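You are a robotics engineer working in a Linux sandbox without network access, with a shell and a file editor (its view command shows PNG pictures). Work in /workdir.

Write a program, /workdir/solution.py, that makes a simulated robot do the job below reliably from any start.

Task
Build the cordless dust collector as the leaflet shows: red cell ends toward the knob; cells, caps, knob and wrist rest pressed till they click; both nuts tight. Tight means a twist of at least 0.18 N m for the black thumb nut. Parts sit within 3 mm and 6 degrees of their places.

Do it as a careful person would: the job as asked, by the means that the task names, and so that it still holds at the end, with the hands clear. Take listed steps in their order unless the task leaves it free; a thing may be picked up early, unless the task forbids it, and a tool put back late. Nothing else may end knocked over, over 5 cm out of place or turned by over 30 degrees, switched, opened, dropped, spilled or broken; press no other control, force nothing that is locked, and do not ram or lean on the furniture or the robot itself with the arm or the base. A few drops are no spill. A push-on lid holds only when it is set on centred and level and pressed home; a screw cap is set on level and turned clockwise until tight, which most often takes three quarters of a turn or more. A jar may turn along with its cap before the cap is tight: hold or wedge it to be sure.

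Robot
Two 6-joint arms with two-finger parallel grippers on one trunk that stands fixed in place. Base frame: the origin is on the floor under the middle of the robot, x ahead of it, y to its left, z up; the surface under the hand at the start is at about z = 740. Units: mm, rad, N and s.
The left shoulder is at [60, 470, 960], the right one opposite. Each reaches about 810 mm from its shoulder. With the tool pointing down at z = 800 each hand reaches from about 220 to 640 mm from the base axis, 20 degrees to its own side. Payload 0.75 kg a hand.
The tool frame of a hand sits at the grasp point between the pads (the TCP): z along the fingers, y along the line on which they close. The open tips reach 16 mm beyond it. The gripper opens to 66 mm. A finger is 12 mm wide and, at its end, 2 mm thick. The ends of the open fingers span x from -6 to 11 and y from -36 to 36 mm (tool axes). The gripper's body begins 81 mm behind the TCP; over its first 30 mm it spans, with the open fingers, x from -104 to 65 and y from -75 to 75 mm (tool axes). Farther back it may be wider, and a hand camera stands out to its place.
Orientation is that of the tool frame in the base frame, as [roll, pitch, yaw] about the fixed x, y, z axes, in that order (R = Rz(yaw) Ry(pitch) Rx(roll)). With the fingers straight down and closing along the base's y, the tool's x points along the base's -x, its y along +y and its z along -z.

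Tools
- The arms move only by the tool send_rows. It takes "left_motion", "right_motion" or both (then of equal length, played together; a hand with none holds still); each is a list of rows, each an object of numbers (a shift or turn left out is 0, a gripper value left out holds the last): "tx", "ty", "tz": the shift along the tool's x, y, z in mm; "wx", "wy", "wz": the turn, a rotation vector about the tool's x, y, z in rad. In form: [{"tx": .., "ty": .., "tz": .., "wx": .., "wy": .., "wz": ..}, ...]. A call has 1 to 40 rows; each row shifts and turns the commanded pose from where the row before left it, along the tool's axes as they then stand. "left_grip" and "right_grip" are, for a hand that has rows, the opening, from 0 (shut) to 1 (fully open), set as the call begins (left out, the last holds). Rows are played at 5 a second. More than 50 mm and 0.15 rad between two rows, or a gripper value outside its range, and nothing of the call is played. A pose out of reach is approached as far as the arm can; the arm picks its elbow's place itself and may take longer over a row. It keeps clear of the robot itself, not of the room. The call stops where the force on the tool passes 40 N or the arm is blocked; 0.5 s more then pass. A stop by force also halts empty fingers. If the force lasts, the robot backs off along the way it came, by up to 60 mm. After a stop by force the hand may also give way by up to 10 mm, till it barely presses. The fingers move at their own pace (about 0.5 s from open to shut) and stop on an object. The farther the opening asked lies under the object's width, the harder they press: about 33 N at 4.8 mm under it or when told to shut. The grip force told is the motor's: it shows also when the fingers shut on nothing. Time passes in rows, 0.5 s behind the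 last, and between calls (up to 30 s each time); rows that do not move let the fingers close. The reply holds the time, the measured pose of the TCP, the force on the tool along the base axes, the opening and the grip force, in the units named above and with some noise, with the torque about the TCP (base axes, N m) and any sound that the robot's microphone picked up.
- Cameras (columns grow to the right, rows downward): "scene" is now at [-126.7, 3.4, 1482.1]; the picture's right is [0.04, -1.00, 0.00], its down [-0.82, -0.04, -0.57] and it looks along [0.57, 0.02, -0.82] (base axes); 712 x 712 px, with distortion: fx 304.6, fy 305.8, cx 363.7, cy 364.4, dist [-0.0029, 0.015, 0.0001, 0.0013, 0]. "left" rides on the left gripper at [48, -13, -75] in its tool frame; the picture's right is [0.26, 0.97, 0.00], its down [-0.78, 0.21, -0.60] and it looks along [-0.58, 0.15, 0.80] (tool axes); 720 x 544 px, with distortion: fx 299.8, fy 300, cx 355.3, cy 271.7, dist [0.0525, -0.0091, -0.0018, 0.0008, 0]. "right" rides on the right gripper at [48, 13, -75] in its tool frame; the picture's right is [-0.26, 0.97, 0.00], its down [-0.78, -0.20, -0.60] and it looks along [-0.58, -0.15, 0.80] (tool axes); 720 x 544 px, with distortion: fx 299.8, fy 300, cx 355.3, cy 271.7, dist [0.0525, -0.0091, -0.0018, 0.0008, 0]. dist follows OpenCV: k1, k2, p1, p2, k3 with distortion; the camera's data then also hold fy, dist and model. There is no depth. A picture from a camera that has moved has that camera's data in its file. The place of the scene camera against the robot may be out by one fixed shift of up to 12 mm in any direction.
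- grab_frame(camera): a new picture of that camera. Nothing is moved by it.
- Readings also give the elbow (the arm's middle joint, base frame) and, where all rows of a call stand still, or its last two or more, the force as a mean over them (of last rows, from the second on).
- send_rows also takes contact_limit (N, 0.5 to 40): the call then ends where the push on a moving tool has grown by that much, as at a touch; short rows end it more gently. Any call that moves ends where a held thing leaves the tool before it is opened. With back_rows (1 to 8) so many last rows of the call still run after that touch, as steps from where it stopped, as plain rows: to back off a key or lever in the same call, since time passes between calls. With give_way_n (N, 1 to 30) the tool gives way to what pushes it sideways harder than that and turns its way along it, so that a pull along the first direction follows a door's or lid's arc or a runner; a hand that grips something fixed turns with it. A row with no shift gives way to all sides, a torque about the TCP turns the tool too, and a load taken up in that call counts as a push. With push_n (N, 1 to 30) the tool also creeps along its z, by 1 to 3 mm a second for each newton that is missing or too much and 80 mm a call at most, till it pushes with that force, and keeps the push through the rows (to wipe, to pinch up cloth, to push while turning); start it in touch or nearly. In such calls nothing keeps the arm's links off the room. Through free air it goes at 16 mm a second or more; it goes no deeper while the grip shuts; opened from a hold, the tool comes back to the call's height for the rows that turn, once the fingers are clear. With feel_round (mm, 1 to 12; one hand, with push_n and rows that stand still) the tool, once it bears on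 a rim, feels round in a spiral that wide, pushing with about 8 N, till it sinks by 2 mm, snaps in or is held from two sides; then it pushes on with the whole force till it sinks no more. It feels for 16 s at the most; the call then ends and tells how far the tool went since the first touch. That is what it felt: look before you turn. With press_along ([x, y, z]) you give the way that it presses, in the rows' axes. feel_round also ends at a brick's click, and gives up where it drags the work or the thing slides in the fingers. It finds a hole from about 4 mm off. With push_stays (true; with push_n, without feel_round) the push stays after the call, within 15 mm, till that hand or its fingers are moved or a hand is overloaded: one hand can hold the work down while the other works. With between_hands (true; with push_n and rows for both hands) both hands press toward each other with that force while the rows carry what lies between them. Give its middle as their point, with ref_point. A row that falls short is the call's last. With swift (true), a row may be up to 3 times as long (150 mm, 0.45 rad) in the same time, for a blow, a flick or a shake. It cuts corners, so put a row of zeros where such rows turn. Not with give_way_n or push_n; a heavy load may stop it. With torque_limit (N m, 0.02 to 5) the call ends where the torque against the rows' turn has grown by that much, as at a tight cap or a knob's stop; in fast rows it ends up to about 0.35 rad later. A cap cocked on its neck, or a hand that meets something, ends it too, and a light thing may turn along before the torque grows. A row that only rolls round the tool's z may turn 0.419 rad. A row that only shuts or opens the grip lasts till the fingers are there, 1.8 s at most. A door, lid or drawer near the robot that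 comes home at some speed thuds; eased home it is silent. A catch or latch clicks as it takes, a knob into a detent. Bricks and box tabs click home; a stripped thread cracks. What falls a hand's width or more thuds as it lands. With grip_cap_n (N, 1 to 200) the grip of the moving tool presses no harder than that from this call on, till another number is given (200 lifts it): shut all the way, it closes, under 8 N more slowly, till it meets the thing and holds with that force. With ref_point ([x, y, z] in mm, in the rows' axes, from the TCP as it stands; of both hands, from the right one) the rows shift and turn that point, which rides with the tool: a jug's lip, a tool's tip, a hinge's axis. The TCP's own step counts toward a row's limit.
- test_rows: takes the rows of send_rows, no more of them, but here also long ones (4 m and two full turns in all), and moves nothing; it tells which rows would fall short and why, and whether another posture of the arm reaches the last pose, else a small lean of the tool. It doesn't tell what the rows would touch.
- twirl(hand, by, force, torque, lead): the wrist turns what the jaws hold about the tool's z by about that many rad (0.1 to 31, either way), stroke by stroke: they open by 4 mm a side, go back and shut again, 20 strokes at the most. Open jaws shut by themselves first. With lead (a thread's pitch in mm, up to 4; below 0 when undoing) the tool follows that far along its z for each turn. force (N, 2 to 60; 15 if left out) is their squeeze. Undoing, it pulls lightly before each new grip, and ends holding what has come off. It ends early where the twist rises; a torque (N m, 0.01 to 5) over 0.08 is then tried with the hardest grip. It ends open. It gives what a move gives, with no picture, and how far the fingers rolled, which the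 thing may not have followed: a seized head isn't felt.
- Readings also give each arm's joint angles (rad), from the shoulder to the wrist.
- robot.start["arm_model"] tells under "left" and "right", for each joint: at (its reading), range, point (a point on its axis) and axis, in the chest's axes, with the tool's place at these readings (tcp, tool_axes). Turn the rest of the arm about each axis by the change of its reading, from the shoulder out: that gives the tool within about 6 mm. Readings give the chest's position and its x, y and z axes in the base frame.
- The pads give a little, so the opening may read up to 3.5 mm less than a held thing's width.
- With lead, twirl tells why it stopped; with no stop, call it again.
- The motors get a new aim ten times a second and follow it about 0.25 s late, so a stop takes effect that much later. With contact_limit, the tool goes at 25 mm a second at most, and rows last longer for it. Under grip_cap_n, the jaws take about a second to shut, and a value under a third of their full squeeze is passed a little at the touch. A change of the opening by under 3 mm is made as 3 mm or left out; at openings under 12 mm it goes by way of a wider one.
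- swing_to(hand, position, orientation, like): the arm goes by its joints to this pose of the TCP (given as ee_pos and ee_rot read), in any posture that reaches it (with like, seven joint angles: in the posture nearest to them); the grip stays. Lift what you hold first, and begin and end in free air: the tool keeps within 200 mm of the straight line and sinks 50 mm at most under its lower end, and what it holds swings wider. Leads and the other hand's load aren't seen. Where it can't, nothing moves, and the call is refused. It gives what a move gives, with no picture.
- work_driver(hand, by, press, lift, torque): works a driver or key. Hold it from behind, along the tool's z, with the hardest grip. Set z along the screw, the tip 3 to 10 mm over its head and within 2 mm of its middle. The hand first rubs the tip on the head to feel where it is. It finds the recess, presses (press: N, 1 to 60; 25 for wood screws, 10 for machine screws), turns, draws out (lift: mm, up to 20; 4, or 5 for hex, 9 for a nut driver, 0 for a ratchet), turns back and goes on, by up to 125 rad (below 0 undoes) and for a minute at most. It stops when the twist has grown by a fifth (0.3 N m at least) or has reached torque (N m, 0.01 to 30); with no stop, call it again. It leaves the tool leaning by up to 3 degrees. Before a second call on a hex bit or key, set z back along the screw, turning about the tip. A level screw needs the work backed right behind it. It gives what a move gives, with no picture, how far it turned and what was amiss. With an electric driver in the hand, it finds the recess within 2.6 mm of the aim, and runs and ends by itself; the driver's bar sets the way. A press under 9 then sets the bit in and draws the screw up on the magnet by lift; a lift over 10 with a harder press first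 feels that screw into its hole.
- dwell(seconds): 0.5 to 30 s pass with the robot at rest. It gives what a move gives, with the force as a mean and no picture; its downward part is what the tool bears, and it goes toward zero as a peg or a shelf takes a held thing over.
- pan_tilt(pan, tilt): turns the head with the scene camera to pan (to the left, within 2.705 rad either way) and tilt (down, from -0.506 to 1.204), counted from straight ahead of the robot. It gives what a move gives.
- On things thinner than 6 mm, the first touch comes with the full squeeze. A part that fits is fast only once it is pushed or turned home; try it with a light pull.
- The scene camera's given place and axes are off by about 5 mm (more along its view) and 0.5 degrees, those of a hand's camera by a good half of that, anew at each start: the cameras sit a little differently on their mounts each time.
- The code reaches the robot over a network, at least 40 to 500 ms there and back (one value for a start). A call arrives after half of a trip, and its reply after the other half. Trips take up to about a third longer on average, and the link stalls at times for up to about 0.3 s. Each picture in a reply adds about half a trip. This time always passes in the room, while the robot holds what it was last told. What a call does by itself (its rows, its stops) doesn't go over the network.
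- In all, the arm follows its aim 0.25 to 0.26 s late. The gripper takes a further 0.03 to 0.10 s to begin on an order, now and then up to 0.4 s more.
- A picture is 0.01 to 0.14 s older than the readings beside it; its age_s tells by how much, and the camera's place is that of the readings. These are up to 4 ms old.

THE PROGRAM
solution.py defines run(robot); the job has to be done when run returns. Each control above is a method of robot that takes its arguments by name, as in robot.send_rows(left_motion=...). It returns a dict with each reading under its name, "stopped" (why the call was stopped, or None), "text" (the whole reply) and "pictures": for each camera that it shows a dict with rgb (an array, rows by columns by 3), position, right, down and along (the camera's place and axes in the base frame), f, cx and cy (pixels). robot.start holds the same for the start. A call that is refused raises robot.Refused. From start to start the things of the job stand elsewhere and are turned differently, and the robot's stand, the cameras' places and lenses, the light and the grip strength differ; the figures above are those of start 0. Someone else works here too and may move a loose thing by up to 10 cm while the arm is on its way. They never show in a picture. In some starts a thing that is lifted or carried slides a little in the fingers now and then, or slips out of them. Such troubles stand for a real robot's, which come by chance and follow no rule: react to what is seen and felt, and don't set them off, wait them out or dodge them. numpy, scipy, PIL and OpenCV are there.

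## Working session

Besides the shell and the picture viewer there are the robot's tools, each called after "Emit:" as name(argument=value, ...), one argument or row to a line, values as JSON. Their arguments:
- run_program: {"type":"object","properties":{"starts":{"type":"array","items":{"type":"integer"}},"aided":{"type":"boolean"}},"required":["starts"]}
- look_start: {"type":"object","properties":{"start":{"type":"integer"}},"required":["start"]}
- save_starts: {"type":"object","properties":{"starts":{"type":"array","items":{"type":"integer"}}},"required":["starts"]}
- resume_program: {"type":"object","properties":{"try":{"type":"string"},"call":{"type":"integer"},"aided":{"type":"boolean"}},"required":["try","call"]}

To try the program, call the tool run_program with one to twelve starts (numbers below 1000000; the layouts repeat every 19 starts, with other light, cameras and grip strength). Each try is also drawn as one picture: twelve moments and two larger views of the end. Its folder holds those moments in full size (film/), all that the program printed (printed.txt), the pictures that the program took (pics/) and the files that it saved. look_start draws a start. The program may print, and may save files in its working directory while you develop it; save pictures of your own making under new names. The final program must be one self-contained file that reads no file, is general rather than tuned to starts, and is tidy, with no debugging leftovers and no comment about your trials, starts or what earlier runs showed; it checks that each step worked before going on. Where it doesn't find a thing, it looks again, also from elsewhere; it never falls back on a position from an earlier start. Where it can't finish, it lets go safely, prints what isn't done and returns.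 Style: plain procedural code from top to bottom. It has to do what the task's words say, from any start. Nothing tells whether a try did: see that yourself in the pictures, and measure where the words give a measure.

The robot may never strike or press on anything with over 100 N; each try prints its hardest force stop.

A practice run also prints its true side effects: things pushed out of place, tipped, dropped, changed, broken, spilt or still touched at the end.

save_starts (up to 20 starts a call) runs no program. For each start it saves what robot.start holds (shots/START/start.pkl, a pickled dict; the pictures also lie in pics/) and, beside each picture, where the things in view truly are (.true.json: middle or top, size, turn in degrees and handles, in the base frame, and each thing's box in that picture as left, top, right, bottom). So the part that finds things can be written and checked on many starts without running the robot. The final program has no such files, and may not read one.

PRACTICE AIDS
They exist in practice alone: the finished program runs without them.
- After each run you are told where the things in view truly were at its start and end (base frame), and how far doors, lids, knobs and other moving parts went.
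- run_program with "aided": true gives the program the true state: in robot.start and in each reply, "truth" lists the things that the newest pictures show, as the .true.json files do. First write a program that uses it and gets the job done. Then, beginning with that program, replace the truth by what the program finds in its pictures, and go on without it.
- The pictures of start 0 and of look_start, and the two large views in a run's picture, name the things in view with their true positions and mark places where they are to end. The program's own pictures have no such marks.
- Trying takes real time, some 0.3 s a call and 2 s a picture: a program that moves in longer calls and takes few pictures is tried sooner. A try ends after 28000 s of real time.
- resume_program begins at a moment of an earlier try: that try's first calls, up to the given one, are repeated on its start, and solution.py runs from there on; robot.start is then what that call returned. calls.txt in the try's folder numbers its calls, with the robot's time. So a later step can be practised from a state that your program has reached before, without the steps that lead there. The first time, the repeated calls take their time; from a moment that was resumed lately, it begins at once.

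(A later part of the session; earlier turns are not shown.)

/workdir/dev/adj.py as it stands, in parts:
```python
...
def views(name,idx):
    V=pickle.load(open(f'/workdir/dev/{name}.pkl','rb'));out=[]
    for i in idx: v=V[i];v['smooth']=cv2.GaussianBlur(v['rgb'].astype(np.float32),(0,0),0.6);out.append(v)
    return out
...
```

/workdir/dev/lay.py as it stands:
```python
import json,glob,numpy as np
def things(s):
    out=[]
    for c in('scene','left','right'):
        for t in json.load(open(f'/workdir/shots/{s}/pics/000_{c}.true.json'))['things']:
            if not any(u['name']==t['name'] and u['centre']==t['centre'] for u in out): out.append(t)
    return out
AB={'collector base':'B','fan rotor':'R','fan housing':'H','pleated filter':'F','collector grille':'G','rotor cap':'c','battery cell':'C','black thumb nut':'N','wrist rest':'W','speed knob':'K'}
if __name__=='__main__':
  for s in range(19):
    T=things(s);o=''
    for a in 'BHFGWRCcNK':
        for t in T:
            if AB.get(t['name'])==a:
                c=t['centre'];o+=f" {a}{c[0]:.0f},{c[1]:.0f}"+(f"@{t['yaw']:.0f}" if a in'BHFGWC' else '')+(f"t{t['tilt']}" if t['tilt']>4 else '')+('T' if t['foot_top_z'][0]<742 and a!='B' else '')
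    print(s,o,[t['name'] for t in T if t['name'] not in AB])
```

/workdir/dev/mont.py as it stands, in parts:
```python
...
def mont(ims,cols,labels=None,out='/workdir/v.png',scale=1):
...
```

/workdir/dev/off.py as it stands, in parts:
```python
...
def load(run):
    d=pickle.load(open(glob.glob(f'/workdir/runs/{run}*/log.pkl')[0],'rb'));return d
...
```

```bash
cd /workdir && cat src/e_find.py src/f_moves.py
```

```text
# ---------------------------------------------------------------- finding things roughly, in a picture laid flat on the table

CELL = 2.0
WOOD = np.array([216, 194, 156])
MAP_X, MAP_Y = np.meshgrid(np.arange(220, 820, CELL), np.arange(-640, 680, CELL), indexing='ij')

# Red over green and green over blue, in percent of the brightness, and how widely these spread.
HUES = {'orange': (40, 32, 14), 'green': (-35, 26, 20), 'red': (62, -1, 26), 'mint': (-20, 6, 9), 'pink': (13, -3, 7),
        'blue': (-24, -27, 15), 'wood': (11.5, 20, 8), 'tray': (-5, -5, 6), 'plain': (2, 3, 9)}

# Per kind: the height it is seen at, the turn after which it repeats (0: round), the least score, and its patches as
# (look, weight, x, y, half length, half width, breadth if only a rim).
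PATTERNS = {
    'base': (20, 2 * PI, 0.5, [('white', 0.8, 0, -10, 138, 14, 0), ('white', 0.4, 0, 0, 142, 87, 8), ('white', -0.7, 0, 0, 165, 110, 10)]
             + [('white', -0.25, x, y, 22, 22, 8) for x, y in SHAFTS]
             + [('white', -0.1, MIDDLE + k * 115.9, CELL_ROW, 5, 20, 0) for k in (-1, 1)]),
    'housing': (40, PI, 0.35, [('mint', 1, 0, 0, 120, 58, 0), ('mint', -0.5, 0, 0, 160, 100, 20)]),
    'rest': (44, PI, 0.3, [('pink', 1, 0, 0, 116, 24, 0), ('pink', -1, 0, 0, 140, 50, 14)]),
    'filter': (22, PI, 0.15, [('blue', 1, 0, 0, 103, 39, 7), ('blue', -0.5, 0, 0, 120, 56, 10)]),
    'grille': (15, PI, 0.12, [('slots', 0.5, 0, y, 98, 13, 0) for y in (-20, 20)] + [('slots', -0.5, 0, 0, 125, 56, 12)]),
    'rotor': (12, 0, 0.55, [('dark', 0.4, 0, 0, 14, 14, 0), ('dark', 0.6, 0, 0, 26, 26, 10), ('ground', 0.5, 0, 0, 46, 46, 8),
                            ('one', -0.3, 0, 0, 5, 5, 0)]),
    'cell': (13, 2 * PI, 0.45, [('green', 1, -5, 0, 25, 6, 0), ('red', 0.6, 28, 0, 4, 6, 0), ('green', -1, 0, 0, 42, 22, 8)]),
    'cap': (12, 0, 0.3, [('orange', 1, 0, 0, 6, 6, 0), ('orange', -1, 0, 0, 20, 20, 6), ('ground', 0.2, 0, 0, 24, 24, 6),
                         ('one', -0.2, 0, 0, 5, 5, 0)]),
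    'knob': (14, 0, 0.25, [('mint', 1, 0, 0, 8, 8, 0), ('mint', -1, 0, 0, 26, 26, 7), ('ground', 0.5, 0, 0, 30, 30, 8),
                           ('one', -0.4, 0, 0, 5, 5, 0)]),
    'nut': (11, 0, 0.3, [('dark', 1, 0, 0, 11, 11, 0), ('dark', -1, 0, 0, 26, 26, 6), ('ground', 0.5, 0, 0, 30, 30, 8),
                         ('one', -0.4, 0, 0, 5, 5, 0)])}


def balanced(view):
    """A view with its colours evened out, so that the table top looks the same in any light."""
    spots = pixels(view, np.dstack([MAP_X, MAP_Y, 0 * MAP_X + TABLE])[40::6, ::6])
    colours = sample(view['smooth'], spots)[sample(view['mask'], spots, outside=9) == 0]
    warmth = (colours[:, 0] - colours[:, 2]) / (colours.mean(1) + 10)
    wood = colours[(warmth > 0.2) & (warmth < 0.6) & (colours.mean(1) > 110)]
    if len(wood) < 30:
        return view
    return dict(view, smooth=view['smooth'] * (WOOD / np.median(wood, 0)).astype(np.float32))


def looks_like(view, name):
    """How much each pixel has a certain look, from 0 to 1."""
    rgb = view['smooth']
    light = rgb.mean(2)
    if name in HUES:
        u, v, spread = HUES[name]
        miss = np.hypot(100 * (rgb[..., 0] - rgb[..., 1]) / (light + 10) - u, 100 * (rgb[..., 1] - rgb[..., 2]) / (light + 10) - v)
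        return np.clip(1.6 - miss / spread, 0, 1) * np.clip(light / 25 - 2.5, 0, 1)
    if name == 'ground':
        return np.maximum(looks_like(view, 'wood'), looks_like(view, 'tray')) * np.clip(light / 30 - 3.5, 0, 1)
    light = light / WOOD.mean()
    if name == 'white':
        return np.clip((light * rgb[..., 2] / (rgb.mean(2) + 1) - 0.8) / 0.2, 0, 1) * looks_like(view, 'plain')
    if name == 'dark':
        return np.clip((0.8 - light) / 0.2, 0, 1) * np.clip(2 - np.ptp(rgb, axis=2) / 20, 0, 1)
    if name == 'slots':
        raw = view['rgb'].mean(2)
        grain = cv2.blur(abs(raw - cv2.blur(raw, (3, 3))) / (raw + 20), (3, 3))
        return np.clip(grain / 0.03 - 0.3, 0, 1) * np.clip((1.0 - cv2.blur(light, (3, 3))) / 0.15, 0, 1) * looks_like(view, 'plain')
    return np.ones_like(light)


def laid_flat(view, name, height):
    spots = pixels(view, np.dstack([MAP_X, MAP_Y, 0 * MAP_X + TABLE + height]))
    return sample((looks_like(view, name) * (view['mask'] == 0)).astype(np.float32), spots, outside=0)


def patch(x, y, half_x, half_y, rim, yaw, reach):
    """A patch of a pattern as a filter that averages over it; round where there is no yaw."""
    a, b = np.meshgrid(*[np.arange(-reach, reach + 1) * CELL] * 2, indexing='ij')
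    if yaw is None:
        depth = half_x - np.hypot(a, b)
    else:
        c, s = np.cos(yaw), np.sin(yaw)
        depth = np.minimum(half_x - abs(c * a + s * b - x), half_y - abs(c * b - s * a - y))
    cover = np.clip(depth / CELL + 0.5, 0, 1) * (np.clip((rim - depth) / CELL + 0.5, 0, 1) if rim else 1)
    return cover / cover.sum()


def covered(thing, margin):
    """The part of the map that a thing stands on."""
    corners = np.vstack([piece['points'] for piece in SHAPES[thing['kind']]])
    spots = (apply(thing['pose'], corners)[:, 1::-1] - [MAP_Y[0, 0], MAP_X[0, 0]]) / CELL
    area = cv2.fillConvexPoly(np.zeros(MAP_X.shape, np.uint8), cv2.convexHull(spots.round().astype(np.int32)), 1)
    return cv2.distanceTransform(1 - area, cv2.DIST_L2, 3) * CELL <= margin


def spot(view, kind, taken, count=1):
    """The likeliest places of a kind of thing, outside the taken part of the map: (score, x, y, yaw) each."""
    height, period, least, patches = PATTERNS[kind]
    maps = {name: laid_flat(view, name, height) for name in {p[0] for p in patches}}
    reach = int(max(np.hypot(abs(p[2]) + p[4], abs(p[3]) + p[5]) for p in patches) / CELL) + 1
    best, best_yaw = np.full(MAP_X.shape, -9.0), np.zeros(MAP_X.shape)
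    for yaw in np.arange(0, period, np.radians(4)) if period else [None]:
        score = sum(cv2.filter2D(flat, -1, sum(p[1] * patch(*p[2:], yaw, reach) for p in patches if p[0] == name))
                    for name, flat in maps.items())
        best_yaw[score > best] = yaw or 0
        best = np.maximum(best, score)
    best[taken] = -9
    found = []
    while len(found) < count and best.max() > least:
        i = np.unravel_index(best.argmax(), best.shape)
        found.append((best[i], MAP_X[i], MAP_Y[i], best_yaw[i]))
        best[np.hypot(MAP_X - MAP_X[i], MAP_Y - MAP_Y[i]) < 1.2 * CELL * reach * 0.6] = -9
    return found


# ---------------------------------------------------------------- getting about, and calibrating the arms

CLEAR = TABLE + 150


def stance(x, y, z, heading, lean=0.0):
    """The tool pointing down, leaning toward its heading, with the camera on the side that faces away from it."""
    return at(x, y, z) @ rz(heading) @ ry(PI - lean)


def bearing(hand, point):
    return np.arctan2(point[1] - SHOULDER[hand][1], point[0] - SHOULDER[hand][0])


def raised(hand, pose, height):
    """Joint readings with the tool at least that high, drawn in toward the shoulder as far as needed."""
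    pose, away = at(z=max(0, height - pose[2, 3])) @ pose, bearing(hand, pose[:3, 3])
    for draw in range(0, 200, 4):
        q = joints_for(hand, at(-draw * np.cos(away), -draw * np.sin(away)) @ pose)
        if q is not None and q[2] > LOWEST[2] + 0.1:
            return q - arms[hand]['offset']
    raise Trouble('a pose is out of reach')


def between(start, end):
    count = int(np.max(abs(end - start) / [0.06, 0.06, 0.08, 0.1, 0.1, 0.13])) + 1
    return [start + (end - start) * i / count for i in range(1, count + 1)]


def rise(robot, hand, height=CLEAR, **options):
    """Go straight up to a height, and make sure of the commanded pose there."""
    arm, pose = arms[hand], tool(hand)
    if pose[2, 3] < height - 12:
        follow(robot, hand, [raised(hand, pose, z) for z in np.linspace(pose[2, 3], height, int((height - pose[2, 3]) / 25) + 2)[1:]],
               **options)
    if not arm['synced']:
        swing(robot, hand, arm['q'])


def travel(robot, hand, goal, height=CLEAR, **options):
    """Go up, over and down to a pose, with the other arm out of the way."""
    arm = arms[hand]
    end = readings_for(hand, goal)
    if end is None:
        raise Trouble('a pose is out of reach')
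    for other in HANDS:
        if other != hand and not arms[other]['parked']:
            park(robot, other)
    rise(robot, hand, height)
    arm['parked'] = False
    top = raised(hand, goal, height)
    path = []
    for q in between(arm['q'], top):
        pose = forward(hand, q + arm['offset'])
        path.append(raised(hand, pose, height) if pose[2, 3] < height - 10 else q)
    drop = height - goal[2, 3]
    if drop > 0:
        path += [raised(hand, goal, z) for z in np.linspace(height, goal[2, 3], int(drop / 25) + 2)[1:-1]] + [end]
    reply = follow(robot, hand, path, **options)
    if reply['stopped'] and not arm.get('holding'):
        raise Trouble(f'the {hand} arm was stopped: {reply["stopped"]}')


def park(robot, hand):
    """Fold an arm to its own side, out of the scene camera's view of the table."""
    arm = arms[hand]
    rise(robot, hand)
    rest = np.array([-0.45, -0.25, 1.85, 0, 1.54, np.clip(arm['q'][5], -1.6, 1.6)])
    follow(robot, hand, between(arm['q'], rest))
    arm['parked'] = True


def gaze(hand, point, height, roll, least_lean=0.0):
    """A pose of the tool, that high above a point, from which its camera sees the point well."""
    away = bearing(hand, point)
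    for lean in np.arange(least_lean, 1.2, 0.05):
        pose = stance(*point, away, lean) @ rz(SIDE[hand] * roll) @ at(x=-15, z=-height / np.cos(lean))
        q = readings_for(hand, pose)
        if q is not None and q[2] > 0.55:
            return pose
    return None


def calibrate(base, sightings):
    """Fit each arm's joint offsets, and the base's place, to what the hand cameras saw of the base."""
    first = {hand: arms[hand]['mount'] for hand in HANDS}

    def unpack(v):
        pose = at(v[0], v[1]) @ base['pose'] @ rz(v[2])
        return pose, {hand: (v[3 + 9 * i:9 + 9 * i], pose_of(np.r_[0, 0, 0, v[9 + 9 * i:12 + 9 * i]]) @ first[hand])
                      for i, hand in enumerate(HANDS)}

    def errors(v):
        pose, fitted = unpack(v)
        misses = [vector_of(inv(forward(hand, q + fitted[hand][0])) @ pose @ inv(seen) @ inv(fitted[hand][1]))
                  for hand, q, seen in sightings]
        return np.r_[np.ravel(misses / np.repeat([0.5, 0.0025], 3)), v / np.r_[15, 15, 0.1, ([0.05] * 6 + [0.007] * 3) * 2]]

    best = least_squares(errors, np.zeros(21), loss='soft_l1', f_scale=2, x_scale=np.r_[1, 1, [0.003] * 19])
    base['pose'], fitted = unpack(best.x)
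    for hand in HANDS:
        arms[hand]['offset'], arms[hand]['mount'] = fitted[hand]
    return best.fun[:-21].reshape(-1, 6)


def learn_arms(robot, base):
    """Look at the base from several sides with each hand, and calibrate."""
    sightings = []
    for hand in HANDS:
        seen = 0
        for roll, height, lean, aside in ((0, 190, 0, 0), (-2.3, 150, 0.5, 40), (-1.1, 135, 0, -40), (1.1, 150, 0.45, -40),
                                          (2.4, 135, 0, 40), (0.5, 170, 0.3, 0), (-0.5, 170, 0.1, 0), (-1.7, 170, 0.2, 0)):
            pose = gaze(hand, apply(base['pose'], [aside, 0, 0]), height, roll, lean)
            if pose is None or seen == 5:
                continue
            travel(robot, hand, pose)
            view = look(robot, hand)
            turns = np.arange(-0.15, 0.151, 0.015)
            rough = scan(view, base, [view['camera'] @ pose_of([0, 0, 0, a, b, c]) @ inv(view['camera']) @ base['pose']
                                      for c in (-0.08, -0.04, 0, 0.04, 0.08) for a in turns for b in turns], 2)
            found = fit(view, base, rough, [15, 15, 15, 0.1, 0.1, 0.1], (16, 10, 6, 4, 3, 2))
            if found['share'] > 0.7 and found['count'] > 70:
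                sightings.append((hand, view['q'], inv(view['camera']) @ found['pose']))
                seen += 1
        if seen < 3:
            raise Trouble(f'the {hand} camera could not make out the base')
    return calibrate(base, sightings)


def wake(robot):
    for hand in HANDS:
        arms[hand] = dict(offset=np.zeros(6), trim=np.zeros(6), mount=MOUNT[hand], synced=False, parked=False, holding=None)
    note(robot.start)
    things.clear()
    shares = {}
    for hand in HANDS:
        arms[hand]['mount'], shares[hand] = find_mount(view_of(robot.start['pictures'][hand], hand), hand)
    for hand in HANDS:
        park(robot, hand)
        if shares[hand] < 0.85:
            mount, share = find_mount(look(robot, hand), hand)
            arms[hand]['mount'] = mount if share > shares[hand] else arms[hand]['mount']
```

```bash
cd /workdir && cat dev/log.py dev/off.py dev/adj.py dev/mont.py dev/build.py dev/x2.py; cat dev/t9.py dev/t9b.py
```

```text
import pickle as _pk, time as _tm, copy as _cp
np.set_printoptions(suppress=True,linewidth=170,precision=2)
LOG=[];CALLS=[]
class Spy:
    def __init__(s,r): s.r=r;s.start=r.start;s.Refused=r.Refused;s.n=0;s.last=r.start;s.truth=r.start.get('truth')
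    def __getattr__(s,k):
        f=getattr(s.r,k)
        def g(**a):
            s.n+=1;r=f(**a)
            if r.get('truth'): s.truth=r['truth']
            if 'clock' in r: s.last=r
            CALLS.append(dict(n=s.n,name=k,args={a_:b for a_,b in a.items() if not a_.endswith('motion')},reply={a_:b for a_,b in r.items() if a_!='pictures'}))
            if r.get('stopped'): print('  STOP',s.n,k,r['stopped'])
            return r
        return g
_look=look
def look(robot,camera):
    v=_look(robot,camera)
    LOG.append(dict(n=robot.n,view={k:(cv2.imencode('.png',x)[1] if k in('rgb','mask') else x) for k,x in v.items() if k!='smooth'},arms=_cp.deepcopy(arms),things=_cp.deepcopy(things),truth=robot.truth,fits=[]))
    return v
_fit=fit
def fit(view,thing,pose,*a,**k):
    r=_fit(view,thing,pose,*a,**k)
    if LOG: LOG[-1]['fits'].append(dict(i=[j for j,t in enumerate(things) if t is thing],kind=thing['kind'],prior=pose,**r))
    return r
def dump(**k): _pk.dump(dict(log=LOG,calls=CALLS,**k),open('log.pkl','wb'))
import sys,pickle,time,json,glob;sys.path.insert(0,'/workdir/dev')
import build
from mont import mont
exec(compile(build.core(),'core','exec'))
np.set_printoptions(suppress=True,linewidth=170,precision=2)
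def newarms():
    for h in HANDS: arms[h]=dict(offset=np.zeros(6),mount=MOUNT[h],trim=np.zeros(6))
def overlay(view,thing,pose,sc=1,mask=True,im=None):
    e=outline(view,thing,pose,gap=3)
    if im is None:
        im=cv2.resize(view['rgb'],None,fx=sc,fy=sc,interpolation=cv2.INTER_CUBIC)
        if mask:
            c,_=cv2.findContours(cv2.resize(view['mask'],None,fx=sc,fy=sc),cv2.RETR_LIST,cv2.CHAIN_APPROX_NONE);cv2.drawContours(im,c,-1,(255,255,0),1)
    if len(e['spots']):
        o,c=find_edges(view,e,2)
        for u,k in zip(e['spots'],c&(abs(o)<1.2)): cv2.circle(im,tuple(np.round((u+.5)*sc-.5).astype(int)),1 if sc>1 else 0,(0,255,0) if k else (255,0,255),-1)
    return im
def load(run):
    d=pickle.load(open(glob.glob(f'/workdir/runs/{run}*/log.pkl')[0],'rb'));return d
def restore(l):
    v=dict(l['view']);v['rgb']=cv2.imdecode(v['rgb'],-1);v['mask']=cv2.imdecode(v['mask'],-1);v['smooth']=cv2.GaussianBlur(v['rgb'].astype(np.float32),(0,0),0.6)
    arms.clear();arms.update(pickle.loads(pickle.dumps(l['arms'])));things[:]=pickle.loads(pickle.dumps(l['things']));return v
from off import *
def adjust(kind,model,G,fixed,obs,widths=(4,3,2,2),doubt=(15,15,15,.1,.1,.1),verbose=True):
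    """obs: list of dict(view,things,thing,pose,prior)"""
    keys=[k for k in G if k not in fixed];G=dict(G);doubt=np.array(doubt,float)
    for w in widths:
      for it in range(2):
        S=SHAPES[kind]=model(G);S2=[model({**G,k:G[k]+.05}) for k in keys];n=len(keys);H=np.eye(n+6*len(obs))*1e-9;g=np.zeros(len(H));H[:n,:n]+=np.eye(n)*.5;R=[];N=0
        for i,o in enumerate(obs):
            things[:]=o['things'];v=o['view'];e=outline(v,o['thing'],o['pose'],gap=3);sl=slice(n+6*i,n+6*i+6);db=np.array(o.get('doubt',doubt),float)
            H[sl,sl]+=np.diag(db**-2);g[sl]+=vector_of(inv(o['prior'])@o['pose'])/db**2
            if len(e['points'])<5: continue
            off,c=find_edges(v,e,w);P=e['points'];nm=e['normal'];tc=inv(v['camera'])@o['pose']
            f=lambda X:(project(v,apply(tc,X))*nm).sum(-1)
            J=np.array([(f(P+.01*a)-f(P))/.01 for a in np.eye(3)]+[(f(P+1e-4*np.cross(a,P))-f(P))/1e-4 for a in np.eye(3)]).T
            m=J[:,:3]/norm(J[:,:3])[:,None]
            pi=np.argmin([abs((P@p['planes'][:,:3].T+p['planes'][:,3]).max(1))+9*(e['colour']!=p['colour'])+9*(not p['traced']) for p in S],0)
            A=np.zeros((len(P),n))
            for j in set(pi):
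                k=pi==j;h0=(m[k]@S[j]['points'].T).max(1)
                for a,s2 in enumerate(S2): A[k,a]=((m[k]@s2[j]['points'].T).max(1)-h0)/.05*norm(J[k,:3])
            wt=c/(1+(off/(.25*w))**2)/.8**2;X=np.c_[A,J];ix=np.r_[:n,sl];H[np.ix_(ix,ix)]+=X.T@(X*wt[:,None]);g[ix]+=X.T@(wt*-off);R+=list(off[c]);N+=len(c)
        x=-np.linalg.solve(H,g)
        for a,k in enumerate(keys):G[k]+=x[a]
        for i,o in enumerate(obs):o['pose']=o['pose']@pose_of(x[n+6*i:n+6*i+6])
    SHAPES[kind]=model(G);sd=np.sqrt(np.diag(np.linalg.inv(H)));R=np.abs(R)
    if verbose: print(kind,'n',N,'med',np.median(R).round(2),'share',((R<1.2).sum()/N).round(2),', '.join(f'{k}={G[k]:.2f}({sd[a]:.2f})' for a,k in enumerate(keys)))
    return G
def crop(o,size=200,sc=2,centre=(0,0,0)):
    things[:]=o['things'];v=o['view'];im=overlay(v,o['thing'],o['pose'],sc,mask=False);u=pixels(v,apply(o['pose'],centre))*sc
    return cv2.getRectSubPix(im,(size*sc,size*sc),(float(round(u[0])),float(round(u[1]))))
def views(name,idx):
    V=pickle.load(open(f'/workdir/dev/{name}.pkl','rb'));out=[]
    for i in idx: v=V[i];v['smooth']=cv2.GaussianBlur(v['rgb'].astype(np.float32),(0,0),0.6);out.append(v)
    return out
def multi(kind,model,G,fixed,V,P0,doubt,yaws=(0,),rng=4,rounds=3,widths=(5,3,2)):
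    SHAPES[kind]=model(G);t=dict(kind=kind,pose=P0);things[:]=[t];obs=[];a=np.arange(-rng,rng+.1,rng/5)
    for v in V:
        if len(outline(v,t,P0)['points'])<15: continue
        p=scan(v,t,[at(x,y)@P0@rz(w) for w in yaws for x in a for y in a],1.2)
        obs.append(dict(view=v,things=[t],thing=t,pose=p,prior=p))
    for r in range(rounds):
        m=np.median([vector_of(inv(P0)@o['pose']) for o in obs],0);P0=P0@pose_of(m)
        for o in obs:o['prior']=P0
        G=adjust(kind,model,G,fixed,obs,widths if r==0 else (2,),doubt,r==rounds-1)
    print('  at',P0[:3,3],np.degrees(Rotation.from_matrix(P0[:3,:3]).as_euler('xyz')),len(obs),'sd',np.std([vector_of(inv(P0)@o['pose']) for o in obs],0)*[1,1,1,57,57,57])
    return G,obs
def rect(v,P,xr,yr,z,s=3,axes=(0,1,2),grid=20):
    X,Y=np.meshgrid(np.arange(xr[0],xr[1],1/s),np.arange(yr[1],yr[0],-1/s));Q=np.zeros(X.shape+(3,));Q[...,axes[0]]=X;Q[...,axes[1]]=Y;Q[...,axes[2]]=z
    im=cv2.remap(v['rgb'],pixels(v,apply(P,Q)).astype(np.float32),None,cv2.INTER_CUBIC);o=im.copy()
    for x in range(int(np.ceil(xr[0]/grid))*grid,int(xr[1]),grid):
        c=int(round((x-xr[0])*s));cv2.line(o,(c,0),(c,o.shape[0]),(255,0,0),1);cv2.putText(im,str(x),(c+1,im.shape[0]-3),0,0.35,(255,0,255),1)
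    for y in range(int(np.ceil(yr[0]/grid))*grid,int(yr[1]),grid):
        c=int(round((yr[1]-y)*s));cv2.line(o,(0,c),(o.shape[1],c),(255,0,0),1);cv2.putText(im,str(y),(1,c-1),0,0.35,(255,0,255),1)
    return cv2.addWeighted(im,0.8,o,0.2,0)
import sys,pickle,cv2,numpy as np
def mont(ims,cols,labels=None,out='/workdir/v.png',scale=1):
    ims=[cv2.resize(i,None,fx=scale,fy=scale,interpolation=cv2.INTER_CUBIC if scale>1 else cv2.INTER_AREA) if scale!=1 else i.copy() for i in ims]
    H=max(i.shape[0] for i in ims);W=max(i.shape[1] for i in ims)
    rows=(len(ims)+cols-1)//cols
    M=np.zeros((rows*H,cols*W,3),np.uint8)
    for k,i in enumerate(ims):
        i=np.ascontiguousarray(i)
        if labels is not None: cv2.putText(i,str(labels[k]),(5,22),0,0.7,(255,255,0),2)
        M[k//cols*H:k//cols*H+i.shape[0],k%cols*W:k%cols*W+i.shape[1]]=i
    cv2.imwrite(out,M[...,::-1])
if __name__=='__main__':
    L=pickle.load(open(sys.argv[1]+'/log.pkl','rb'));idx=eval(sys.argv[2])
    mont([L[i]['pic']['rgb'] for i in idx],int(sys.argv[3]),list(idx),scale=float(sys.argv[4]) if len(sys.argv)>4 else 1)
import glob,sys
def core(): return ''.join(open(f).read() for f in sorted(glob.glob('/workdir/src/?_*.py')))
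if __name__=='__main__':
    s=core()
    for f in sys.argv[1:]: s+='\n'+open(f).read()
    open('/workdir/solution.py','w').write(s.rstrip()+'\n')
def run(robot):
    robot=Spy(robot);S=[]
    try:
        wake(robot);v=balanced(look(robot,'scene'));sc,x,y,a=spot(v,'base',MAP_X<0)[0]
        base=dict(kind='base',pose=at(x,y,TABLE+PLATE)@rz(a));things.append(base)
        learn_arms(robot,base);rng=np.random.default_rng(0);B=base['pose']
        def shot(h,pose):
            if pose is None: return
            travel(robot,h,at(*rng.normal(size=3)*[6,6,4])@pose@pose_of(np.r_[0,0,0,rng.normal(size=3)*.04]) if 0 else pose,height=min(CLEAR,pose[2,3]+40))
            q=arms[h]['q'].copy();follow(robot,h,[q+rng.choice([-1,1],6)*[.02,.015,.02,.03,.03,.05]]*2);v=look(robot,h);LOG[-1]['way']=np.sign(arms[h]['q']-q);LOG[-1]['force']=arms[h]['force']
            return v
        for h in HANDS:
            for i in range(22):
                v=shot(h,gaze(h,apply(B,[rng.uniform(-100,100),rng.uniform(-50,50),0]),rng.uniform(125,170),rng.uniform(-2.8,2.8),rng.choice([0,0,.2,.4])))
                if v: fit(v,base,B,[5,5,5,.03,.03,.03])
        for h,p,ht in (('right',(538,-248,755),60),('right',(464,-183,752),45),('right',(463,-335,752),45),('right',(392,-248,755),55),('right',(303,-247,790),110),('left',(543,372,816),130),('left',(431,368,770),100),('left',(323,365,765),110)):
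            for roll,lean in((0,0),(1.6,.1),(-1.6,.1),(2.8,.35),(0,.45)):
                g=gaze(h,np.array(p,float),ht+25*(lean>.3),roll,lean)
                if g is not None: travel(robot,h,g);look(robot,h)
        print(robot.last['clock'])
    finally: dump()
from adj import *
V=views('V19',range(25));ims=[]
def dome(g,c): return [solid(rings(0,0,[(g['r'],0)]+[(g['r']-g['a']*(1-np.cos(t)),g['h']-g['b']*(1-np.sin(t))) for t in np.linspace(0,PI/2,6)],24),c)]
D=(.7,.7,.7,.002,.002,.01)
G,o=multi('cap',lambda g:dome(g,'orange'),dict(r=9,h=14,a=6,b=6),[],V[5:10],at(464,-183,744),D);ims+=[crop(o[i],100,3,(0,0,7)) for i in(0,3,4)]
G,o=multi('knob',lambda g:dome(g,'mint'),dict(r=12,h=19,a=8,b=8),[],V[10:15],at(463,-356,744),D);ims+=[crop(o[i],100,3,(0,0,9)) for i in(0,4)]
G,o=multi('nut',lambda g:[drum(0,0,g['r'],0,g['h'],'dark'),drum(0,0,g['b'],g['h'],g['h']+.05,'hole')],dict(r=12.8,h=14,b=3.2),[],V[10:15],at(463,-313,744),D);ims+=[crop(o[i],100,3,(0,0,9)) for i in(0,4)]
def cell(g):
    S=[solid(apply(ry(PI/2),rings(0,0,[(g['r']-g['c'],g['x0']),(g['r'],g['x0']+g['c']),(g['r'],g['x1'])])),'green'),solid(apply(ry(PI/2),rings(0,0,[(g['r2'],g['x1']),(g['r2'],g['x2']-g['c']),(g['r2']-g['c'],g['x2'])])),'red')];return S
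G,o=multi('cell',cell,dict(r=9,r2=9,c=.6,x0=-32.5,x1=21,x2=31.5),['x0'],V[15:20],at(392,-248,757)@rz(-PI/2),(.7,.7,.7,.001,.02,.02));ims+=[crop(o[i],150,2) for i in(0,3,4)]
def rotor(g):
    S=[drum(0,0,g['r']-.02,0,17.9,'dark'),drum(0,0,g['r'],17.9,18,'face'),drum(0,0,g['b'],18,18.05,'hole')]
    for k in range(9): S.append(solid(apply(rz(k*2*PI/9),[(11,g['y1'],g['z1']),(11,g['y2'],g['z2']),(g['x3'],g['y3'],g['z3']),(g['x4'],-g['y3'],g['z4']),(g['x3'],g['y3'],g['z3']-g['t']),(g['x4'],-g['y3'],g['z4']-g['t'])]),'dark'))
    return S
G,o=multi('rotor',rotor,dict(r=12,b=3.2,y1=2,z1=4,y2=-2,z2=4,x3=30,y3=8,z3=4.5,x4=30,z4=4.5,t=1),[],V[0:5],at(538,-248,744),(.7,.7,.7,.002,.002,.02),yaws=np.radians(np.arange(-20,21,2.5)),rounds=5,widths=(8,6,4,3,2));ims+=[crop(o[i],200,3,(0,0,9))[::2,::2] if 0 else cv2.resize(crop(o[i],200,2,(0,0,9)),(300,300),interpolation=3) for i in range(5)]
mont(ims,5)
from adj import *
V=views('V19',range(40));ims=[]
D=(.7,.7,.7,.002,.002,.01)
G,o=multi('nut',lambda g:[drum(0,0,g['r'],g['z0'],g['h'],'dark'),drum(0,0,g['b'],g['h'],g['h']+.05,'hole')],dict(r=12.8,h=14,b=3.2,z0=.5),['h'],V[10:15],at(463,-313,744),(1,1,1.5,.002,.002,.01))
def rotor(g):
    S=[drum(0,0,g['r']-.02,0,17.9,'dark'),drum(0,0,g['r'],17.9,18,'face'),drum(0,0,g['b'],18,18.05,'hole')]
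    for k in range(7): S.append(solid(apply(rz(k*2*PI/7),[(x,y,z-t) for x,y,z in[(12,g['y1'],g['z1']),(12,g['y2'],g['z2']),(g['x3'],g['y3'],g['z3']),(g['x4'],-g['y3'],g['z4'])] for t in(0,1)]),'dark'))
    return S
G,o=multi('rotor',rotor,dict(r=13,b=3.27,y1=3,z1=4.1,y2=-3,z2=4,x3=30,y3=8,z3=4.5,x4=30,z4=4.6),[],V[0:5],at(538,-248,744),(.7,.7,.7,.002,.002,.02),yaws=np.radians(np.arange(-26,27,2.)),rounds=8,widths=(8,6,4,3,2));ims+=[cv2.resize(crop(o[i],200,2,(0,0,9)),(320,320),interpolation=3) for i in range(5)]
ims+=[cv2.resize(V[i]['rgb'],(320,242),interpolation=3) for i in range(20,40)]
mont(ims,5,[0,1,2,3,4]+list(range(20,40)))
```

View /workdir/start0/pics/000_scene.png

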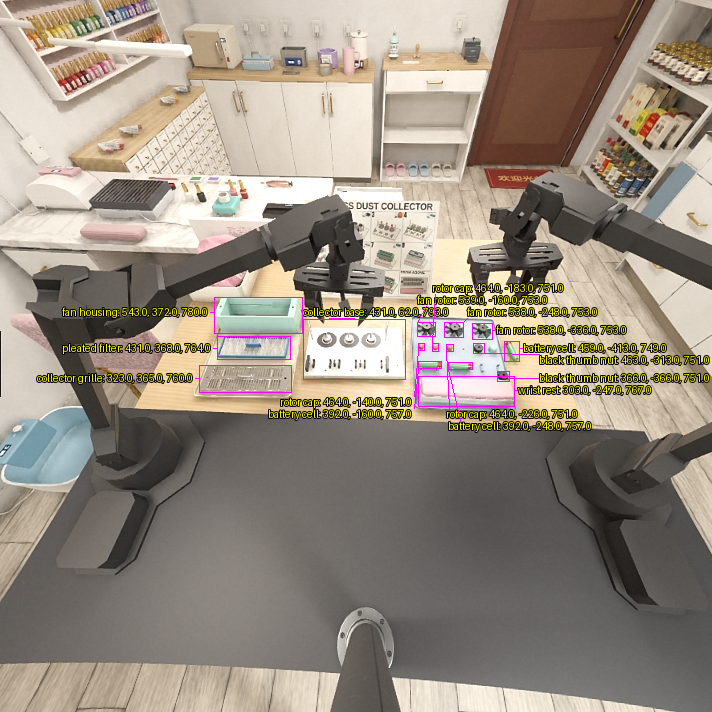

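```bash
cd /workdir && python3 dev/lay.py | cut -c1-330; ls shots/0 shots/0/pics; python3 -c "
import json;d=json.load(open('shots/0/pics/000_scene.true.json'));print(json.dumps(d)[:3500])"
```

```text
0  B431,62@-88 H543,372@-88 F431,368@-88 G323,365@-88 W303,-247@-90 R539,-160 R538,-248 R538,-336 C392,-160@-90 C392,-248@-90 C459,-413@8T c464,-140 c464,-183 c464,-226 N366,-366 N463,-313 []
1  B473,14@-6 H588,303@-87 F476,298@-87 G368,293@-87 W363,-305@-91 R599,-219 R598,-307 R597,-395 C452,-218@-91 C451,-306@-91 C450,-394@-91 c524,-198 c524,-242 c523,-285 N501,-421 N534,-361 []
2  B425,92@-174 H536,365@-88 F424,361@-88 G316,356@-88 W312,-260@-90 R515,-86T R547,-259 R547,-347 C400,-172@-90 C400,-260@-90 C400,-348@-90 c472,-152 c472,-195 c472,-238 N472,-282 N472,-325 []
3  B414,76@5 H545,338@-90 F433,338@-90 G325,338@-90 W312,-260@-90 R607,-77T R644,-281T R547,-347 C400,-172@-90 C400,-260@-90 C497,-437@-25T c472,-152 c472,-195 c472,-238 N427,-340 N370,-337 []
4  B464,-9@-169 H592,260@-90 F480,260@-90 G372,260@-90 W362,-360@-90 R616,-185T R696,-333T R597,-447 C450,-272@-90 C450,-360@-90 C450,-448@-90 c522,-252 c522,-295 c522,-338 N522,-382 N491,-518T []
5  B479,121@7 H602,405@-91 F490,406@-91 G382,408@-91 W362,-210@-90 R588,-147 R695,-209T R597,-297 C450,-122@-90 C451,-210@-90 C429,-305@-135t34T c522,-102 c522,-145 c522,-188 N514,-252 N581,-367T []
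6  B488,145@-86 H593,449@-92 F481,453@-92 G373,457@-92 W362,-160@-90 R694,-142T R597,-159 R597,-247 C450,-72@-90 C450,-160@-90 C451,-248@-90 c522,-52 c522,-95 c522,-138 N522,-181 N522,-225 []
7  B450,-49@-89 H603,264@-89 F491,262@-89 G383,260@-89 W376,-349@-92 R613,-266 R611,-354 R608,-442 C467,-263@-92 C464,-351@-92 C434,-517@178T c539,-245 c538,-288 c536,-331 N535,-375 N510,-425 []
8  B424,141@-163 H538,447@-92 F426,451@-92 G318,455@-92 W312,-160@-90 R643,-118T R547,-159 R547,-247 C400,-72@-90 C400,-160@-90 C400,-248@-90 c472,-52 c472,-95 c472,-138 N472,-182 N472,-225 []
9  B460,1@-175 H591,286@-96 F479,298@-96 G372,310@-96 W352,-304@-88 R691,-335T R587,-296 R590,-384 C438,-213@-88 C440,-301@-88 C443,-389@-88 c509,-191 c510,-234 c511,-277 N513,-321 N514,-364 []
10  B533,-11@-1 H652,250@-94 F540,258@-94 G433,265@-94 W412,-360@-90 R746,-387T R649,-306 R647,-447 C500,-272@-90 C500,-360@-90 C500,-448@-90 c572,-252 c572,-295 c572,-338 N572,-382 N549,-438 []
11  B485,38@91 H646,374@-85 F541,315@87 G426,357@-85 W412,-260@-90 R647,-171 R647,-259 R647,-347 C500,-172@-90 C500,-260@-90 C511,-357@-35t47T c572,-152 c572,-195 c572,-238 N572,-282 N609,-419T []
12  B442,-28@4 H599,316@-89 F487,313@-89 G379,310@-89 W362,-310@-90 R700,-345T R597,-309 R597,-397 C450,-222@-90 C450,-310@-90 C450,-398@-90 c522,-202 c522,-245 c522,-288 N513,-358 N393,-469T []
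13  B450,100@-90 H548,413@-87 F436,406@-87 G328,400@-87 W312,-210@-90 R648,-253T R562,-111 R547,-297 C400,-122@-90 C401,-210@-90 C401,-298@-90 c472,-102 c472,-145 c472,-188 N358,-368T N504,-366T []
14  B413,42@-91 H550,355@-90 F438,355@-90 G330,355@-90 W312,-260@-90 R648,-200T R547,-259 R547,-347 C400,-172@-90 C401,-260@-90 C401,-348@-90 c472,-152 c472,-195 c472,-238 N472,-281 N483,-312 []
15  B435,-57@-90 H535,278@-85 F424,269@-85 G316,260@-85 W308,-356@-89 R542,-266 R543,-354 R544,-442 C395,-268@-89 C396,-356@-89 C397,-444@-89 c467,-247 c467,-290 c468,-333 N468,-377 N468,-420 []
16  B443,-7@-93 H535,299@-94 F416,286@-91 G316,313@-94 W312,-310@-90 R547,-221 R547,-309 R547,-397 C400,-222@-90 C400,-310@-90 C400,-398@-90 c472,-202 c472,-245 c472,-288 N472,-332 N442,-381 []
17  B447,83@-24 H537,379@-94 F425,387@-94 G318,396@-94 W312,-210@-90 R642,-182T R547,-209 R547,-297 C400,-122@-90 C400,-210@-90 C400,-298@-90 c472,-102 c472,-145 c472,-188 N429,-370T N472,-275 []
18  B455,-8@90 H596,312@-89 F484,309@-89 G376,307@-89 W362,-310@-90 R652,-143T R697,-294T R597,-397 C450,-222@-90 C450,-310@-90 C450,-398@-90 c522,-202 c522,-245 c522,-288 N575,-465T N490,-347 []
shots/0:
pics
start.pkl

shots/0/pics:
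000_left.json
000_left.png
000_left.true.json
000_right.json
000_right.png
000_right.true.json
000_scene.json
000_scene.png
000_scene.true.json
{"time_s": 0.0, "things": [{"name": "collector base", "centre": [431.0, 62.0, 793.0], "size": [290.0, 180.0, 107.0], "yaw": -88.0, "tilt": 0, "foot_top_z": [740.0, 847.0], "box": [303, 319, 405, 379]}, {"name": "fan rotor", "centre": [539.0, -160.0, 753.0], "size": [60.0, 62.0, 18.0], "yaw": -90.0, "tilt": 0, "foot_top_z": [744.0, 762.0], "box": [417, 322, 435, 336]}, {"name": "fan rotor", "centre": [538.0, -248.0, 753.0], "size": [60.0, 62.0, 18.0], "yaw": -90.0, "tilt": 0, "foot_top_z": [744.0, 762.0], "box": [444, 322, 463, 337]}, {"name": "fan rotor", "centre": [538.0, -336.0, 753.0], "size": [60.0, 62.0, 18.0], "yaw": -90.0, "tilt": 0, "foot_top_z": [744.0, 762.0], "box": [472, 323, 492, 339]}, {"name": "fan housing", "centre": [543.0, 372.0, 780.0], "size": [244.0, 85.0, 72.0], "yaw": -88.0, "tilt": 0, "foot_top_z": [744.0, 816.0], "box": [214, 297, 302, 333]}, {"name": "pleated filter", "centre": [431.0, 368.0, 764.0], "size": [204.0, 75.0, 24.0], "yaw": -88.0, "tilt": 0, "foot_top_z": [752.0, 776.0], "box": [217, 336, 290, 359]}, {"name": "collector grille", "centre": [323.0, 365.0, 760.0], "size": [244.0, 85.0, 17.0], "yaw": -88.0, "tilt": 0, "foot_top_z": [752.0, 769.0], "box": [199, 365, 291, 392]}, {"name": "rotor cap", "centre": [464.0, -140.0, 751.0], "size": [18.0, 18.0, 14.0], "yaw": -90.0, "tilt": 0, "foot_top_z": [744.0, 758.0], "box": [418, 343, 424, 350]}, {"name": "rotor cap", "centre": [464.0, -183.0, 751.0], "size": [18.0, 18.0, 14.0], "yaw": -90.0, "tilt": 0, "foot_top_z": [744.0, 758.0], "box": [432, 343, 438, 351]}, {"name": "rotor cap", "centre": [464.0, -226.0, 751.0], "size": [18.0, 18.0, 14.0], "yaw":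 -90.0, "tilt": 0, "foot_top_z": [744.0, 758.0], "box": [446, 344, 453, 351]}, {"name": "battery cell", "centre": [392.0, -160.0, 757.0], "size": [65.0, 18.0, 18.0], "yaw": -90.0, "tilt": 3, "foot_top_z": [747.0, 766.0], "box": [418, 361, 441, 368]}, {"name": "battery cell", "centre": [392.0, -248.0, 757.0], "size": [65.0, 18.0, 18.0], "yaw": -90.0, "tilt": 4, "foot_top_z": [747.0, 767.0], "box": [448, 362, 472, 369]}, {"name": "battery cell", "centre": [459.0, -413.0, 749.0], "size": [65.0, 18.0, 18.0], "yaw": 8.0, "tilt": 0, "foot_top_z": [740.0, 758.0], "box": [504, 341, 519, 361]}, {"name": "black thumb nut", "centre": [366.0, -366.0, 751.0], "size": [26.0, 26.0, 14.0], "yaw": -24.0, "tilt": 0, "foot_top_z": [744.0, 758.0], "box": [497, 371, 509, 381]}, {"name": "black thumb nut", "centre": [463.0, -313.0, 751.0], "size": [26.0, 26.0, 14.0], "yaw": -90.0, "tilt": 0, "foot_top_z": [744.0, 758.0], "box": [473, 343, 484, 353]}, {"name": "wrist rest", "centre": [303.0, -247.0, 767.0], "size": [244.0, 56.0, 46.0], "yaw": -90.0, "tilt": 0, "foot_top_z": [744.0, 790.0], "box": [418, 376, 514, 406]}]}
```

```bash
cd /workdir && ls runs runs/002*/ runs/002*/pics | head -80; cat > dev/t10.py <<'E'
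from adj import *
V=views('V19',range(20,40))
mont([cv2.resize(v['rgb'],(400,302),interpolation=3) for v in V],5,list(range(20,40)))
E
cd dev && python3 t10.py
```

```text
runs:
002_start2
003_start0
004_start0
005_start0
006_start0
006_start2
006_start6
007_start0
008_start19

runs/002_start2/:
pics

runs/002_start2/pics:
000_left.json
000_left.png
000_right.json
000_right.png
000_scene.json
000_scene.png
```

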